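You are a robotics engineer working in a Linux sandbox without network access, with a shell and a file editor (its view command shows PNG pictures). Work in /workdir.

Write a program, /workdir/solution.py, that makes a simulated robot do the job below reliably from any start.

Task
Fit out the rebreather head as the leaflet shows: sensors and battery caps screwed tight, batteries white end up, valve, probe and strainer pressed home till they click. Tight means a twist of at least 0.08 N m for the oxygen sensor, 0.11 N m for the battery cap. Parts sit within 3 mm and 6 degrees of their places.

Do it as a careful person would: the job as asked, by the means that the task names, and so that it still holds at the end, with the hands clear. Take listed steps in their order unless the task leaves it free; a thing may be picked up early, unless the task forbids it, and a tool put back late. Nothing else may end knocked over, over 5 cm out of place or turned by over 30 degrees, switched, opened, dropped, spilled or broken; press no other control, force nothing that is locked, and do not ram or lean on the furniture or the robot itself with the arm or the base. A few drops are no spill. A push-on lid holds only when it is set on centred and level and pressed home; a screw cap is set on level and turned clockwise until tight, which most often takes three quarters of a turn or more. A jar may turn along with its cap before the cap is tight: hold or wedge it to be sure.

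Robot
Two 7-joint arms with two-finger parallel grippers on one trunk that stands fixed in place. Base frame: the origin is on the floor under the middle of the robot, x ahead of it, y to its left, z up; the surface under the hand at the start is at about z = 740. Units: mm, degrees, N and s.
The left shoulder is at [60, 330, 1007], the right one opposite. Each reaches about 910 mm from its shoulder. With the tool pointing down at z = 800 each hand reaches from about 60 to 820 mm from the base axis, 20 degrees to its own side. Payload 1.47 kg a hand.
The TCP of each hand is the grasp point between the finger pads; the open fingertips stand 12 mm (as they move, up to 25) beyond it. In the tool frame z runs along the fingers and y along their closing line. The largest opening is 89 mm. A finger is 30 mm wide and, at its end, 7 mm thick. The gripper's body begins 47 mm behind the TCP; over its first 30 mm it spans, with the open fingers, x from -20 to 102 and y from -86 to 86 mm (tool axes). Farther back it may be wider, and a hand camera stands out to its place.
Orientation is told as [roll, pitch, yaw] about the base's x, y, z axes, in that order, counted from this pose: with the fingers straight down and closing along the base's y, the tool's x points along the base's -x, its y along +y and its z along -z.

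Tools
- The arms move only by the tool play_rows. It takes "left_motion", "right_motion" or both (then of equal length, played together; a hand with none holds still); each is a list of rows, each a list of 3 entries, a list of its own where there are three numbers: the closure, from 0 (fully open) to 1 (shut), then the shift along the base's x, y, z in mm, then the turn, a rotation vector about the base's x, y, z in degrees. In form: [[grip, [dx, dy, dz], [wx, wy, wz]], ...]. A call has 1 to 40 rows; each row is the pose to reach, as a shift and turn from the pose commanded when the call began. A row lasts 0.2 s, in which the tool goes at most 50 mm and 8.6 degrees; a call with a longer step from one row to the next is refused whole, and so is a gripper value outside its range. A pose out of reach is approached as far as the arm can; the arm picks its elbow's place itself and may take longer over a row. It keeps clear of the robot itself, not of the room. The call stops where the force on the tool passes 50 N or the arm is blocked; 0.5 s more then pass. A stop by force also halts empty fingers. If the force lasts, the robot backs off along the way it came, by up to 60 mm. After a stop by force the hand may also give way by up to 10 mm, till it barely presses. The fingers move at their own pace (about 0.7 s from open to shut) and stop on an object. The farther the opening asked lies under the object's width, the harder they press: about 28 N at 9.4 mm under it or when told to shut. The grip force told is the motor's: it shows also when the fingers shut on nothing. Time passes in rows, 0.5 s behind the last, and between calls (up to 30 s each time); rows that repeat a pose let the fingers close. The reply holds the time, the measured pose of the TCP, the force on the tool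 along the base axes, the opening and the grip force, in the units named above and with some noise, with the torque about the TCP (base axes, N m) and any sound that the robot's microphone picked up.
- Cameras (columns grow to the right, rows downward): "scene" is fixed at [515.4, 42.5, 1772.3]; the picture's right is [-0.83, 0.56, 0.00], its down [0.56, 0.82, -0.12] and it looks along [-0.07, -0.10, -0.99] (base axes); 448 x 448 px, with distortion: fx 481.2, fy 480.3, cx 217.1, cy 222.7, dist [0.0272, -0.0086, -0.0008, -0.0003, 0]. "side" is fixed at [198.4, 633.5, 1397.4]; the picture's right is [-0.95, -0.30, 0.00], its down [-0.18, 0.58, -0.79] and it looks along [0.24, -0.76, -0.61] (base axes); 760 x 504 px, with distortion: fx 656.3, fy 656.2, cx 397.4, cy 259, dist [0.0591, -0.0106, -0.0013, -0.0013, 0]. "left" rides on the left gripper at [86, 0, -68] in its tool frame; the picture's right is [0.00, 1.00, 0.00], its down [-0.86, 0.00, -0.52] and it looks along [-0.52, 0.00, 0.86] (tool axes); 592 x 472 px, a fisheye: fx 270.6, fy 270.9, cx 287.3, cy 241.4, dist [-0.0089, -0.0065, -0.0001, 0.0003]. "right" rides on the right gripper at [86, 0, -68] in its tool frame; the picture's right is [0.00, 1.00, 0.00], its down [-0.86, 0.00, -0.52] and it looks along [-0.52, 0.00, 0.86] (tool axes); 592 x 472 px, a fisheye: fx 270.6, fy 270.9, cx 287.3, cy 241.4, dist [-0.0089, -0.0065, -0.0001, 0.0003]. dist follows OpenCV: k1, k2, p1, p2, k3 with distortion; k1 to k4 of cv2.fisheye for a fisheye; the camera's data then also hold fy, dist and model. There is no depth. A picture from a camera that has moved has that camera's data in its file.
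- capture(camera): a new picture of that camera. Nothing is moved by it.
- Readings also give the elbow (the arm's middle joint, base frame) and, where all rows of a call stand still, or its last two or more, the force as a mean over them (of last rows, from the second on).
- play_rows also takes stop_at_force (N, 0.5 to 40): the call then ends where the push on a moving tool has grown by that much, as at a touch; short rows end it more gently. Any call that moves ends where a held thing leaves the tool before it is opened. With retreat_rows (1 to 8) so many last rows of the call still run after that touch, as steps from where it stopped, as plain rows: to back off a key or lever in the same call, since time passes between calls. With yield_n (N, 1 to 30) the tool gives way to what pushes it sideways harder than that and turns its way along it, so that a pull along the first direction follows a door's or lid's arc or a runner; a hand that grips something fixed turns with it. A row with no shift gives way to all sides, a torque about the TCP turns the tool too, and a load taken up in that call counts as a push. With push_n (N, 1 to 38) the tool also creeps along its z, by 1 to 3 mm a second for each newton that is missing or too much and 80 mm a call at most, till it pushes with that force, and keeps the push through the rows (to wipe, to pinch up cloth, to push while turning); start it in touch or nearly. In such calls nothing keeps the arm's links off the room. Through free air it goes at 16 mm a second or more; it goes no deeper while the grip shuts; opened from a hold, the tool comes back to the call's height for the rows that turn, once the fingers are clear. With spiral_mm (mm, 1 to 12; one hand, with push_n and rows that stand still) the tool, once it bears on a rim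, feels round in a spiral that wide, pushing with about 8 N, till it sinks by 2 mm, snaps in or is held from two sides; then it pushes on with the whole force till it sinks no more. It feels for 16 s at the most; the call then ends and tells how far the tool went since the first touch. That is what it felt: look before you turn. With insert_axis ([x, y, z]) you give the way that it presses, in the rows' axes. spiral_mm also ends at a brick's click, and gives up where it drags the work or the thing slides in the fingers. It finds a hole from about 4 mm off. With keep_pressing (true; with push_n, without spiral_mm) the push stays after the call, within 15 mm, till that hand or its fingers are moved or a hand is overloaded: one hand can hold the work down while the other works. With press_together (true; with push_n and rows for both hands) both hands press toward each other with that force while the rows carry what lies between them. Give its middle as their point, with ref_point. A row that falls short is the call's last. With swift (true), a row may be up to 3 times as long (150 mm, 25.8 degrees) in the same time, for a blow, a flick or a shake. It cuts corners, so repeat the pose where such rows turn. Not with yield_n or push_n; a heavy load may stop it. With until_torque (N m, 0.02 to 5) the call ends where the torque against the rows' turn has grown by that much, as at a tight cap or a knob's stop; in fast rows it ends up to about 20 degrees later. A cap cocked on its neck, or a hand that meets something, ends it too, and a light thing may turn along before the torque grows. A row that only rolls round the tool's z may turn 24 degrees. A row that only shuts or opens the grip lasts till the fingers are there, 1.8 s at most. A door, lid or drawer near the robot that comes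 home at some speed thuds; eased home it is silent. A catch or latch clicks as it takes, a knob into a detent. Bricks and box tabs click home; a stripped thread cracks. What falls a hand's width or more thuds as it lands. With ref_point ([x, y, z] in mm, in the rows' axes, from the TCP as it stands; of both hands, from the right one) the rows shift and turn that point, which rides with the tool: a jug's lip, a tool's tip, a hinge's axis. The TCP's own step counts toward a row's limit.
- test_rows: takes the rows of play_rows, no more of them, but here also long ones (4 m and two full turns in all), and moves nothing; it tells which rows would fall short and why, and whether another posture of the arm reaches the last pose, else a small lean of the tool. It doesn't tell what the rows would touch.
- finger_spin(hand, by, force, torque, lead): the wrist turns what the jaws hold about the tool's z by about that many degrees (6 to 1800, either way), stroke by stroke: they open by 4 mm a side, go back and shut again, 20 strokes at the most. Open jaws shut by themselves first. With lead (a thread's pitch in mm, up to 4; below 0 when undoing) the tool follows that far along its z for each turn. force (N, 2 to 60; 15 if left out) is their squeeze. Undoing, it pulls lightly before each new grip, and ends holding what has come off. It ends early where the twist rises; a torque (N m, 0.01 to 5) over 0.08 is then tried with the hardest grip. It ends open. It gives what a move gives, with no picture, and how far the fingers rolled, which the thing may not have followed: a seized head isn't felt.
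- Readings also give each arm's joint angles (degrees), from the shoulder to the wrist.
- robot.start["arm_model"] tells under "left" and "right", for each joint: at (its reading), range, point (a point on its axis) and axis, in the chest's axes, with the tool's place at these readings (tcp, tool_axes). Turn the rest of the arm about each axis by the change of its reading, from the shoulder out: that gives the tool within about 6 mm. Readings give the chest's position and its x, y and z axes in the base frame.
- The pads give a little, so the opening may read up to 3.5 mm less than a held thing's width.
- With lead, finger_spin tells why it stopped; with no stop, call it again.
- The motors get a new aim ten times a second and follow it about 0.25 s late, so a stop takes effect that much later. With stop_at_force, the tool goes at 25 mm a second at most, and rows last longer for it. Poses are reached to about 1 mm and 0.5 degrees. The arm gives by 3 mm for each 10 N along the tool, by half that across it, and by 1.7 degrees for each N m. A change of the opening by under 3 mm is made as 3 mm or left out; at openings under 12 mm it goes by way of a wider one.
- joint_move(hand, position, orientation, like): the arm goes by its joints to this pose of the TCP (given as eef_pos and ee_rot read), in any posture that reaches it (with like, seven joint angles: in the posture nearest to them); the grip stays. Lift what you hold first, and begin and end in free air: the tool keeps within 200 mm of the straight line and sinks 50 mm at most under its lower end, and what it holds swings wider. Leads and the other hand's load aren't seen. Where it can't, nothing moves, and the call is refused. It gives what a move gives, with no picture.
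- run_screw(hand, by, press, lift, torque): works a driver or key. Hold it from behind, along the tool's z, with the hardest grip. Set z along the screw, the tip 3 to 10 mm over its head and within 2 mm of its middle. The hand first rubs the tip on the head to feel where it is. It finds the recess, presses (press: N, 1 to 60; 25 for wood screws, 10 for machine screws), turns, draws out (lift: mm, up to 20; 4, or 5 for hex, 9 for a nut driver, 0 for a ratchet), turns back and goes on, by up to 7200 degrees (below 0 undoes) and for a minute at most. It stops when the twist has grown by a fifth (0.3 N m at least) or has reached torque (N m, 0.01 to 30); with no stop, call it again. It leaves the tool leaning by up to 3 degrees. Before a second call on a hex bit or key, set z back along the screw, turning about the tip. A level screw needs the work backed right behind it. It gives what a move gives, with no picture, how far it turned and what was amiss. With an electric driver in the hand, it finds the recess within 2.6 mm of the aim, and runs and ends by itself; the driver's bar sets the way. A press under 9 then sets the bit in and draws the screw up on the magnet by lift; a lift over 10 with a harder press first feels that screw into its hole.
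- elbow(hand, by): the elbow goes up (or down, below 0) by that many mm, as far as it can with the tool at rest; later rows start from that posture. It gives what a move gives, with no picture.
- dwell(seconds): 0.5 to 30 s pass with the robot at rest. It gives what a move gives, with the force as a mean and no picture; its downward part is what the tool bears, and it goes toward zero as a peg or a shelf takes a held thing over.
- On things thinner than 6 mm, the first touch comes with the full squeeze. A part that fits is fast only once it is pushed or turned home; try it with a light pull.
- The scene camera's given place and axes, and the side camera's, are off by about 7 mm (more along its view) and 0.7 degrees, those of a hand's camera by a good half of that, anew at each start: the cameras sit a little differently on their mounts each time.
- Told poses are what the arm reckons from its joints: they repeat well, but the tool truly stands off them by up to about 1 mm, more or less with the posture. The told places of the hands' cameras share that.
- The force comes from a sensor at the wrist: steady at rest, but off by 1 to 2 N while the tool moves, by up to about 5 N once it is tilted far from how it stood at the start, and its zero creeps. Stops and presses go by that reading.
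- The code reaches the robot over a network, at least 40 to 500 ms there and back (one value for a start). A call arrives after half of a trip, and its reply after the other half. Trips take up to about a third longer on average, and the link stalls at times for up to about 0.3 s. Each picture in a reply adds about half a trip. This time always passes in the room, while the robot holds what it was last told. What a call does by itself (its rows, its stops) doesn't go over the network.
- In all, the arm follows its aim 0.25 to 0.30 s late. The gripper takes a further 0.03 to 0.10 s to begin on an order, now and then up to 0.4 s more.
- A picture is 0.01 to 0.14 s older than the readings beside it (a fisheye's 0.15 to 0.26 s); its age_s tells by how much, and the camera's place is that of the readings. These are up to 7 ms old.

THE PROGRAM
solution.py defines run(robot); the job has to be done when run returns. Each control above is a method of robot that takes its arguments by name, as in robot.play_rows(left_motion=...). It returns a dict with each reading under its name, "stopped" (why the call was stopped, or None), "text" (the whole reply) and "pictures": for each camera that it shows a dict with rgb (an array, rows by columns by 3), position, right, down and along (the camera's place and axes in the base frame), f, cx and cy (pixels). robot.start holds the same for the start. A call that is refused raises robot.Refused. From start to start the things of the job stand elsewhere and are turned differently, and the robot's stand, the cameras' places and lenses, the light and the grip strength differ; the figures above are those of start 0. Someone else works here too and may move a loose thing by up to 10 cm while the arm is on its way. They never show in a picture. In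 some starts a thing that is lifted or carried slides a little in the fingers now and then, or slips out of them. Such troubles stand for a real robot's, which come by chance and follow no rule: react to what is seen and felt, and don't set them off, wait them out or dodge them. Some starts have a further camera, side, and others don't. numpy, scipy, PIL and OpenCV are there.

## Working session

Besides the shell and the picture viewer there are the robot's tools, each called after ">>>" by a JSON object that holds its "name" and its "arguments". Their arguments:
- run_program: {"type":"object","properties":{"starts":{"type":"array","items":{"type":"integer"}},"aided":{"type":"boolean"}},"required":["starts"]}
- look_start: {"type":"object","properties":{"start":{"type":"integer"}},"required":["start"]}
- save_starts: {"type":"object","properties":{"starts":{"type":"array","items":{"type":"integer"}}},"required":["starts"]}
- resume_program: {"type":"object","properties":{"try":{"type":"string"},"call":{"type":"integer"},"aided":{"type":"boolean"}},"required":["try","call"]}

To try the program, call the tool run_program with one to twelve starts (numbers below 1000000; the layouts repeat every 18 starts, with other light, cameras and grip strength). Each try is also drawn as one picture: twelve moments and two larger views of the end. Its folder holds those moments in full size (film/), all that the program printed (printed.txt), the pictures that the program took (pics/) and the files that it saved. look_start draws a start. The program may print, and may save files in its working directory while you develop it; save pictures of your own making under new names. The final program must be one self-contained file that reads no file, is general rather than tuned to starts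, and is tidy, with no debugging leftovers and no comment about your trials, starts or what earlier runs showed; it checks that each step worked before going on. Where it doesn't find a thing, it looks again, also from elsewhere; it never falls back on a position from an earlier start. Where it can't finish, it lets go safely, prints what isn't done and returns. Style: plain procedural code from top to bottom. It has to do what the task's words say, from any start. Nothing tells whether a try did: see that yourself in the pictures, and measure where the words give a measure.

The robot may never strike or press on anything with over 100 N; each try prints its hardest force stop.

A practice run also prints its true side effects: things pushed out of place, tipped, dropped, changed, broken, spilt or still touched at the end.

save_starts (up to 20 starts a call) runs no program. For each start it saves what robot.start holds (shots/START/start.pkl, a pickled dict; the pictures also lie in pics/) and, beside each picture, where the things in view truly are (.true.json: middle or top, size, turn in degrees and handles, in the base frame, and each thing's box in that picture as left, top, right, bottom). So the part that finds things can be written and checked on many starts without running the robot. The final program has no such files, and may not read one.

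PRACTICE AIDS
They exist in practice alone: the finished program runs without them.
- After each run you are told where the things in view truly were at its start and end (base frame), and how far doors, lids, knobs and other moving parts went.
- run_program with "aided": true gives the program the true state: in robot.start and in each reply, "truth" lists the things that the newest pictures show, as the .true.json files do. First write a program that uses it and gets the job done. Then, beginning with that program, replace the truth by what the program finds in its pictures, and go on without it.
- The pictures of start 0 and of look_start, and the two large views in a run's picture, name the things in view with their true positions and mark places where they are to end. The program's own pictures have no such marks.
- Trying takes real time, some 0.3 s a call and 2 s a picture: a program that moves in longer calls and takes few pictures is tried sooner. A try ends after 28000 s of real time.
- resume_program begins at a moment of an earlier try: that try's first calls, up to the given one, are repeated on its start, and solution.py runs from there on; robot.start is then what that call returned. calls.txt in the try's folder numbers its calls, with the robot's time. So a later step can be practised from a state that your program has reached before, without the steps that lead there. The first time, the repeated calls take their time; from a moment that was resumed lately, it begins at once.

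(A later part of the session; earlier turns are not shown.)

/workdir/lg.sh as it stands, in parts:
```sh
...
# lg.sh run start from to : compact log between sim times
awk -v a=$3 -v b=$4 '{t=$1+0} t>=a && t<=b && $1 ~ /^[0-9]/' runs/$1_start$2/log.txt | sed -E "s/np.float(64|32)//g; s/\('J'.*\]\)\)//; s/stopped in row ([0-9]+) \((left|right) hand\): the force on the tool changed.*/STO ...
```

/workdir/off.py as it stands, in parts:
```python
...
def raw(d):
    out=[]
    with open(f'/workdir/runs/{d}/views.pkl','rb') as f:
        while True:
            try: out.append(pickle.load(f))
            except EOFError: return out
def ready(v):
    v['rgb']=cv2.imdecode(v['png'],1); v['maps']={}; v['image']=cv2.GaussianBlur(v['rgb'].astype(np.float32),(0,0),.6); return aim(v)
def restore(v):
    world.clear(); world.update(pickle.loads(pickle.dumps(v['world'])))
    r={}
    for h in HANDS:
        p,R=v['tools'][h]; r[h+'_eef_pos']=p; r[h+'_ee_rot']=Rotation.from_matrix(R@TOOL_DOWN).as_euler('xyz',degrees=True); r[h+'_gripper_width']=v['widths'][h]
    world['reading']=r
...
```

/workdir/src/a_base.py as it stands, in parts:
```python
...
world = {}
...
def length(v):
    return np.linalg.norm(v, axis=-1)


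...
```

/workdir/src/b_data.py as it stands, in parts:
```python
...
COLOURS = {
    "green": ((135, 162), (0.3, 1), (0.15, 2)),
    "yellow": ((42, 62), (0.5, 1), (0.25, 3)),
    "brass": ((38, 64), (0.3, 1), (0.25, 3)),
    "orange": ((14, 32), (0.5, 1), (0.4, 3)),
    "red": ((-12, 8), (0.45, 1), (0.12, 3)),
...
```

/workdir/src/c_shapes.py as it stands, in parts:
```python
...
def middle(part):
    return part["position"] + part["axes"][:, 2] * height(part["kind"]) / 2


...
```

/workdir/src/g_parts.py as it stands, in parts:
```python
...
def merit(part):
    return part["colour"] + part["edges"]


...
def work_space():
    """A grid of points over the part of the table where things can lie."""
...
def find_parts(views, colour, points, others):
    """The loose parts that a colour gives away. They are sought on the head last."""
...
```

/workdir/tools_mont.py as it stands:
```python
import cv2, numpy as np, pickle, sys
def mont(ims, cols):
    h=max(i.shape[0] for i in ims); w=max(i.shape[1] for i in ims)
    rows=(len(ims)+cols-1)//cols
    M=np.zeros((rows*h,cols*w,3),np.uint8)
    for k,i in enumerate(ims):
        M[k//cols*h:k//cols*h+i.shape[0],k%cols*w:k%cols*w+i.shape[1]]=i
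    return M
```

View /workdir/v/u14.png

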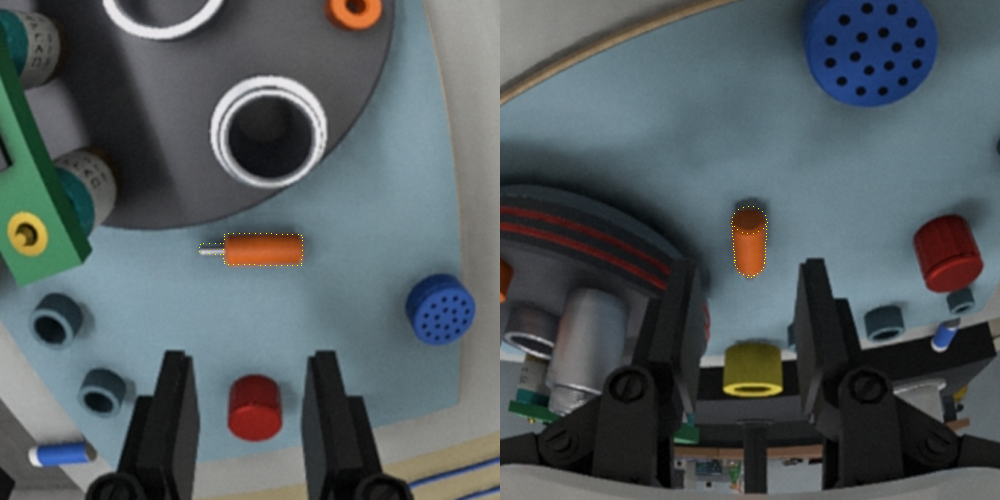

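```bash
cd /workdir && for s in 30 33 34; do echo == $s; grep -B4 -A0 "left the tool" runs/016_start$s/log.txt | sed -E "s/np.float(64|32)//g; s/\('J'.*\]\)\)//; s/ +/ /g" | cut -c1-200; grep -h "thud" runs/016_start$s/log.txt | cut -c1-40; done; grep -n "no tube\|tube is not" runs/016_start33/log.txt; awk '/find_loose_parts/{p=1;print;next} /^ *[0-9]+\.[0-9] /{p=0} p' runs/016_start33/log.txt | grep -E "find_loose|tube|battery"
```

```text
== 30
 439.9 . play_r l 11 {'stop_at_force': 5} [534.8, 172.5, 785.4] [-0.1, -22.7, 54.5] F [-0.5, 0.1, -0.3] w 45.6 
 441.3 . play_r l 1 [534.9, 172.3, 785.5] [-0.1, -22.7, 54.5] F [-0.6, 0.2, -0.2] w 28.4 
 442.9 . play_r l 3 [529.7, 164.2, 808.6] [0.3, -22.7, 54.4] F [-0.3, 0.2, -0.2] w 23.5 foot 48.4 
 442.9 > hand_over ['left']
 444.0 . play_r l 28 {'swift': True} [530.0, 164.4, 813.8] [0.2, -22.7, 54.4] F [-0.4, -0.1, -0.4] w 0.0 stopped in row 1 (left hand): the held thing left the tool; the commanded pose is now the 
== 33
 876.7 . play_r r 11 {'stop_at_force': 5} [410.4, -302.4, 768.3] [-0.2, 2.8, -90.9] F [0.1, 0.2, 0.9] w 34.4 
 878.2 . play_r r 1 [410.4, -302.4, 768.4] [-0.2, 2.8, -90.9] F [-0.1, 0.4, 1.1] w 17.9 
 879.7 . play_r r 3 [410.9, -303.2, 793.6] [-0.2, 2.8, -90.9] F [0.3, 0.3, 0.1] w 17.9 foot 36.5 
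 879.7 > hand_over ['right']
 883.1 . play_r r 22 {'swift': True} [439.7, -245.0, 912.2] [-25.3, -0.8, 164.5] F [0.4, 0.3, 0.7] w 0.0 stopped in row 12 (right hand): the held thing left the tool; the commanded pose is now th ['he
 883.1    . play_r r 22 {'swift': True} 
== 34
 978.1 . play_r l 11 {'stop_at_force': 5} [665.5, 280.2, 772.6] [0.1, -4.9, 82.6] F [-0.3, 0.1, -0.1] w 45.6 
 979.1 . play_r l 1 [665.5, 280.1, 772.8] [0.1, -4.9, 82.1] F [-0.3, 0.3, -0.1] w 28.8 
 980.2 . play_r l 3 [665.5, 278.2, 797.5] [0.1, -4.9, 82.1] F [-0.6, 0.4, -0.6] w 28.8 foot 46.8 
 980.2 > hand_over ['left']
 983.9 . play_r l 25 {'swift': True} [581.1, 193.9, 923.7] [27.1, -7.1, -166.4] F [-0.2, 0.0, -0.1] w 0.0 stopped in row 14 (left hand): the held thing left the tool; the commanded pose is now the ['h
 983.9    . play_r l 25 {'swift': True} 
606:1247.1   ! rearrange no tube is to be seen
607:1247.1  ! fill no tube is to be seen
637:1284.2    ! inspect the tube is not where it was
638:1284.2   ! pick the tube is not where it was
639:1284.2  ! fill the tube is not where it was
  67.0   < find_loose_parts cpu 32.5 
            battery c[ 379.2 -166.6  784.4] a[0.01, 0.01, 1.0] e0.88 c0.86 err [0.2 0.4 1.4] tilt 0.9/0
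            battery c[ 410.3 -300.1  750.1] a[-0.04, -1.0, -0.04] e0.82 c0.90 err [-0.7  1.9  1.1] tilt 92.3/90
 899.5   < find_loose_parts cpu 14.7 
            battery c[ 400.  -256.3  761.4] a[-1.0, -0.07, -0.02] e0.88 c0.89 err [1.  0.7 1.4] tilt 91.0/90
1266.2   < find_loose_parts cpu 3.4 
            tube c[389.6 241.5 792.1] a[0.0, -0.0, 1.0] e0.83 c0.50 err [-0.4  0.5  1.1] tilt 0.2/0
1303.4   < find_loose_parts cpu 2.9 
            tube c[389.6 241.5 792.4] a[0.0, 0.0, 1.0] e0.82 c0.47 err [-0.4  0.5  1.4] tilt 0.1/0
```

View /workdir/v/u15.png

```text
The path /workdir/v/u15.png does not exist. Please provide a valid path.
```

```bash
cd /workdir && python3 - <<'E'
s=open('u15.py').read()
s=s.replace("restore(V[min(n+1,len(V)-1)])","restore(V[min(n+1,len(V)-1)])\n    if 'leaflet' not in world: return d+' no leaflet',None\n    n=min(n,17)")
open('u15.py','w').write(s)
E
python3 u15.py
```

```text
016_start21 tilt 0 e0.83 c0.69 tube 206/210/214 0.12/0.15/0.18 0.50/0.65/0.87 | table 167/206/218 0.04/0.08/0.36 0.53/1.01/1.18
016_start22 tilt 0 e0.68 c0.65 tube 203/207/211 0.14/0.17/0.23 0.48/0.60/0.91 | table 194/203/207 0.08/0.10/0.16 0.51/0.90/1.11
016_start23 tilt 0 e0.88 c0.71 tube 205/210/215 0.15/0.17/0.21 0.52/0.65/0.97 | table 206/209/218 0.09/0.11/0.13 0.53/1.09/1.22
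016_start24 tilt 96 e0.40 c0.72 tube 206/213/215 0.09/0.16/0.17 0.55/0.81/0.93 | table 203/207/211 0.07/0.09/0.10 0.51/0.98/1.14
016_start26 tilt 0 e0.82 c0.65 tube 204/208/214 0.16/0.20/0.25 0.36/0.49/0.81 | table 203/208/217 0.09/0.10/0.16 0.56/1.06/1.21
016_start28 tilt 0 e0.79 c0.86 tube 206/210/214 0.16/0.19/0.23 0.42/0.55/0.71 | table 205/209/215 0.08/0.11/0.14 0.51/0.99/1.16
016_start30 tilt 0 e0.79 c0.68 tube 204/209/213 0.13/0.17/0.23 0.56/0.70/0.93 | table 199/206/213 0.08/0.11/0.16 0.45/0.95/1.16
016_start33 tilt 0 e0.84 c0.38 tube 197/203/208 0.15/0.19/0.22 0.40/0.52/0.73 | table 180/199/206 0.06/0.10/0.22 0.53/0.89/1.16
016_start34 tilt 96 e0.59 c0.73 tube 208/213/216 0.11/0.14/0.15 0.52/0.70/0.86 | table 198/206/214 0.04/0.07/0.08 0.53/0.98/1.17
014_start20 tilt 96 e0.76 c0.74 tube 206/210/214 0.14/0.17/0.19 0.46/0.77/0.94 | table 201/207/214 0.10/0.13/0.17 0.50/0.94/1.11
014_start29 tilt 96 e0.37 c0.65 tube 201/211/214 0.08/0.15/0.16 0.52/0.79/0.95 | table 198/205/213 0.07/0.08/0.16 0.51/1.01/1.15
014_start31 tilt 0 e0.81 c0.67 tube 206/210/214 0.11/0.15/0.19 0.51/0.64/0.82 | table 204/208/214 0.08/0.10/0.12 0.57/1.05/1.20
009_start0 tilt 0 e0.81 c0.80 tube 209/213/217 0.15/0.18/0.22 0.57/0.71/0.89 | table 208/212/218 0.09/0.10/0.12 0.52/1.04/1.13
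009_start1 tilt 96 e0.71 c0.86 tube 211/214/216 0.15/0.17/0.18 0.53/0.79/0.92 | table 207/211/215 0.08/0.11/0.13 0.54/1.03/1.18
009_start2 tilt 96 e0.77 c0.80 tube 209/213/215 0.15/0.17/0.19 0.45/0.71/0.91 | table 206/211/218 0.08/0.11/0.14 0.52/1.01/1.17
009_start3 tilt 0 e0.88 c0.79 tube 207/211/214 0.13/0.17/0.21 0.52/0.65/0.88 | table 190/208/214 0.07/0.09/0.30 0.53/0.98/1.17
009_start4 tilt 0 e0.82 c0.81 tube 207/210/213 0.14/0.18/0.23 0.48/0.59/0.91 | table 195/204/212 0.07/0.08/0.18 0.58/1.00/1.17
009_start5 tilt 0 e0.84 c0.81 tube 206/210/214 0.16/0.19/0.23 0.51/0.61/0.92 | table 206/209/213 0.08/0.11/0.13 0.52/1.05/1.19
009_start6 tilt 96 e0.36 c0.70 tube 208/213/215 0.09/0.16/0.17 0.56/0.80/0.95 | table 202/207/213 0.06/0.08/0.09 0.45/1.06/1.20
009_start7 tilt 0 e0.87 c0.70 tube 208/212/214 0.14/0.17/0.21 0.55/0.72/0.96 | table 202/208/211 0.06/0.11/0.12 0.41/1.06/1.19
009_start8 tilt 0 e0.78 c0.71 tube 204/208/213 0.16/0.19/0.25 0.39/0.50/0.86 | table 201/206/213 0.07/0.10/0.14 0.53/1.01/1.18
010_start9 no leaflet
010_start10 no leaflet
010_start11 tilt 96 e0.36 c0.57 tube 196/209/213 0.06/0.14/0.15 0.51/0.75/0.92 | table 169/203/210 0.03/0.07/0.11 0.53/1.03/1.18
010_start12 tilt 0 e0.88 c0.77 tube 207/210/214 0.14/0.17/0.21 0.55/0.69/0.92 | table 199/205/214 0.08/0.10/0.17 0.45/0.98/1.16
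010_start13 tilt 0 e0.77 c0.78 tube 212/215/219 0.11/0.16/0.20 0.58/0.68/0.86 | table 210/213/217 0.08/0.09/0.11 0.56/1.04/1.17
010_start14 tilt 0 e0.88 c0.72 tube 203/212/218 0.13/0.17/0.24 0.49/0.60/0.92 | table 210/218/222 0.07/0.09/0.11 0.56/1.08/1.18
010_start15 tilt 0 e0.87 c0.65 tube 204/206/211 0.15/0.20/0.24 0.38/0.52/0.74 | table 188/203/209 0.08/0.09/0.34 0.52/0.90/1.18
010_start16 tilt 96 e0.73 c0.79 tube 210/214/217 0.13/0.15/0.17 0.55/0.75/0.91 | table 203/208/217 0.06/0.08/0.09 0.52/1.02/1.15
010_start17 no leaflet
```

View /workdir/v/u15.png

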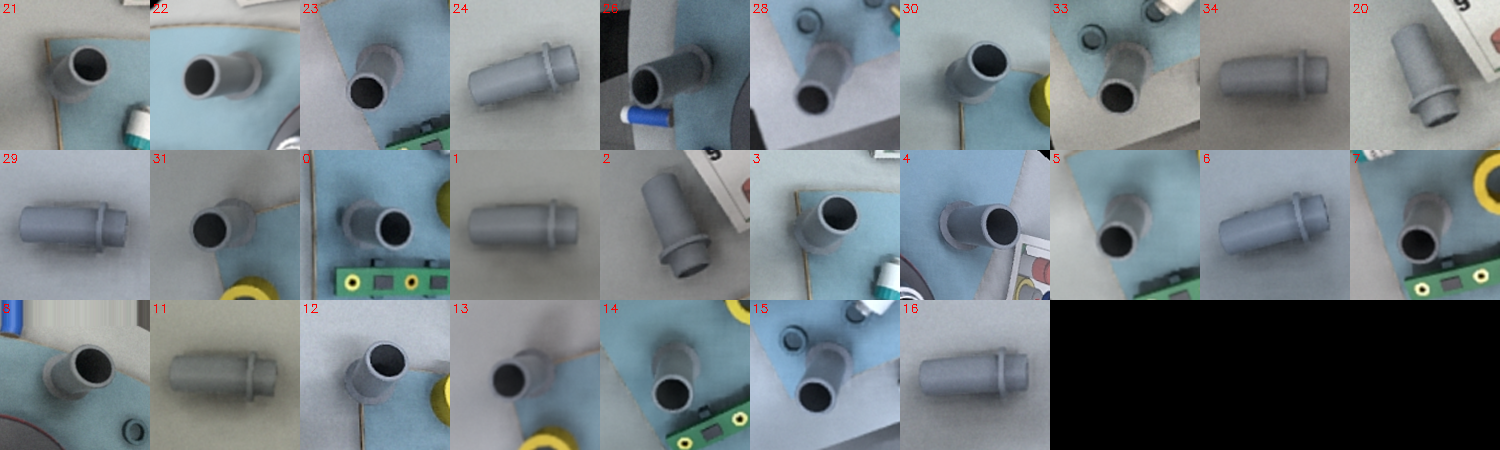

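```bash
cd /workdir && cat > u16.py <<'E'
import os; os.environ['OMP_NUM_THREADS']=os.environ['OPENBLAS_NUM_THREADS']='1'
exec(open('/workdir/off.py').read())
from multiprocessing import Pool
RANGES=[((207, 225), (0.145, 0.23), (0.45, 0.9)),((203,222),(0.14,0.22),(0.4,0.92)),((200,222),(0.14,0.215),(0.38,0.92)),((203,222),(0.15,0.22),(0.38,0.88))]
def one(d):
    V=raw(d); n=min([i for i,v in enumerate(V) if v['stack']==['get_bearings']][-1],len(V)-1); restore(V[min(n+1,len(V)-1)])
    vs=[ready(v) for v in V[:n+1] if v['stack']==['get_bearings']]; T=[t for v in vs for t in v['truth'] if t['name']=='centre tube']
    if 'leaflet' not in world: return d
    others=[p for p in world['loose'] if p['kind']!='tube']; out=d
    global select
    for r in RANGES:
        COLOURS['grey']=r
        for v in vs: v['maps'].pop('grey',None)
        seen=[]; sel=select
        def select(c): seen[:]=c; return sel(c)
        f=find_parts(vs,'grey',work_space(),others); select=sel
        bad=[merit(p) for p in seen if length(middle(p)-T[0]['centre'])>6]
        out+=' | '+(' '.join('%.1f e%.2f c%.2f'%(length(middle(p)-T[0]['centre']),p['edges'],p['colour']) for p in f) or 'NONE           ')+(' bad %.2f'%max(bad) if bad else '         ')
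    return out
ds=['016_start%d'%s for s in (21,22,23,24,26,28,30,33,34)]+['014_start%d'%s for s in (20,21,26,29,31)]+['011_start%d'%s for s in (0,1,3,5,7,9,10,14,17)]
with Pool(2) as P:
    for r in P.imap(one,ds): print(r)
E
time python3 u16.py
```

```text
016_start21 | 0.6 e0.83 c0.70          | 0.6 e0.84 c0.81          | 0.6 e0.84 c0.82          | 0.6 e0.83 c0.73         
016_start22 | 1.2 e0.76 c0.66          | 1.1 e0.77 c0.82          | 1.1 e0.76 c0.83          | 1.2 e0.73 c0.76         
016_start23 | 1.6 e0.89 c0.74          | 1.5 e0.88 c0.84          | 1.5 e0.88 c0.84          | 1.6 e0.88 c0.81         
016_start24 | 1.7 e0.83 c0.88          | 2.0 e0.85 c0.92          | 2.0 e0.85 c0.92          | 1.7 e0.84 c0.86         
016_start26 | 0.9 e0.82 c0.65          | 0.9 e0.82 c0.75          | 1.0 e0.81 c0.76          | 0.9 e0.81 c0.76         
016_start28 | 1.6 e0.73 c0.84          | 1.8 e0.74 c0.92          | 1.4 e0.74 c0.92          | 1.4 e0.76 c0.92         
016_start30 | 0.8 e0.80 c0.69          | 1.0 e0.79 c0.79          | 0.9 e0.79 c0.81          | 1.0 e0.78 c0.74         
016_start33 | NONE                     | 1.7 e0.85 c0.67          | 1.6 e0.84 c0.81          | 1.5 e0.85 c0.68         
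016_start34 | 1.3 e0.76 c0.74          | 1.2 e0.74 c0.80          | 1.3 e0.76 c0.81          | 1.7 e0.76 c0.69         
014_start20 | 1.4 e0.79 c0.74          | 1.4 e0.79 c0.82          | 1.7 e0.72 c0.79          | 1.4 e0.76 c0.74         
014_start21 | 0.5 e0.83 c0.72          | 0.5 e0.83 c0.81          | 0.5 e0.83 c0.84          | 0.5 e0.82 c0.74         
014_start26 | 0.8 e0.83 c0.67          | 1.0 e0.82 c0.77          | 0.9 e0.83 c0.77          | 0.8 e0.83 c0.77         
014_start29 | 1.0 e0.83 c0.80          | 1.0 e0.83 c0.88          | 1.0 e0.83 c0.89          | 1.0 e0.83 c0.77         
014_start31 | 1.4 e0.83 c0.67          | 1.3 e0.81 c0.76          | 1.3 e0.82 c0.77          | 1.5 e0.81 c0.70         
011_start0 | 1.4 e0.82 c0.80          | 1.5 e0.82 c0.85          | 1.4 e0.80 c0.84          | 1.5 e0.80 c0.83         
011_start1 | 0.8 e0.74 c0.86          | 0.8 e0.74 c0.91          | 0.8 e0.74 c0.92          | 0.9 e0.75 c0.83         
011_start3 | 1.2 e0.88 c0.65          | 1.3 e0.87 c0.82          | 1.3 e0.88 c0.84          | 1.1 e0.87 c0.78         
011_start5 | 2.1 e0.85 c0.79          | 2.1 e0.85 c0.87          | 1.8 e0.84 c0.87          | 1.8 e0.84 c0.85         
011_start7 | 0.5 e0.84 c0.68          | 0.5 e0.85 c0.79          | 0.9 e0.77 c0.77          | 0.4 e0.84 c0.73         
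011_start9 | 1.0 e0.86 c0.82          | 1.0 e0.87 c0.84          | 1.0 e0.87 c0.83          | 1.0 e0.86 c0.79         
011_start10 | 2.2 e0.78 c0.66          | 2.1 e0.77 c0.86          | 1.9 e0.71 c0.88          | 2.1 e0.77 c0.85         
011_start14 | 1.7 e0.85 c0.68          | 1.7 e0.83 c0.79          | 1.7 e0.83 c0.80          | 1.6 e0.82 c0.74         
011_start17 | 1.4 e0.76 c0.76          | 1.4 e0.76 c0.84          | 1.4 e0.76 c0.84          | 1.4 e0.76 c0.78         
real	2m31.241s
user	4m36.067s
sys	0m14.885s
```

```bash
cd /workdir && wc -l src/* && cat build.sh && cat ed.py
```

```text
  102 src/a_base.py
  120 src/b_data.py
  251 src/c_shapes.py
  240 src/d_motion.py
  205 src/e_camera.py
  133 src/f_scene.py
  171 src/g_parts.py
  189 src/h_plan.py
  178 src/i_looking.py
  300 src/j_tasks.py
 1889 total
#!/bin/bash
# build.sh [dev]: concatenates src/*.py into solution.py; with dev, appends the logging wrapper
cd /workdir
python3 - "$@" <<'P'
import glob,sys
parts=[open(f).read().strip('\n') for f in sorted(glob.glob('src/*.py'))]
s=parts[0]+'\n\n\n'+'\n\n\n'.join(parts[1:])+'\n'
for extra in sys.argv[1:]: s+='\n\n'+open(extra).read()
open('solution.py','w').write(s)
P
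python3 -c "compile(open('/workdir/solution.py').read(),'s','exec')" && wc -l solution.py
def sub(f,a,b,new):
    s=open(f).read(); i=s.index(a); j=s.index(b,i) if b else len(s)
    open(f,'w').write(s[:i]+new+s[j:])
def rep(f,a,b):
    s=open(f).read(); assert s.count(a)==1,(f,a,s.count(a)); open(f,'w').write(s.replace(a,b))
A,B,C,D,E,F,G,H,I,J=['src/'+n+'.py' for n in 'a_base b_data c_shapes d_motion e_camera f_scene g_parts h_plan i_looking j_tasks'.split()]
```

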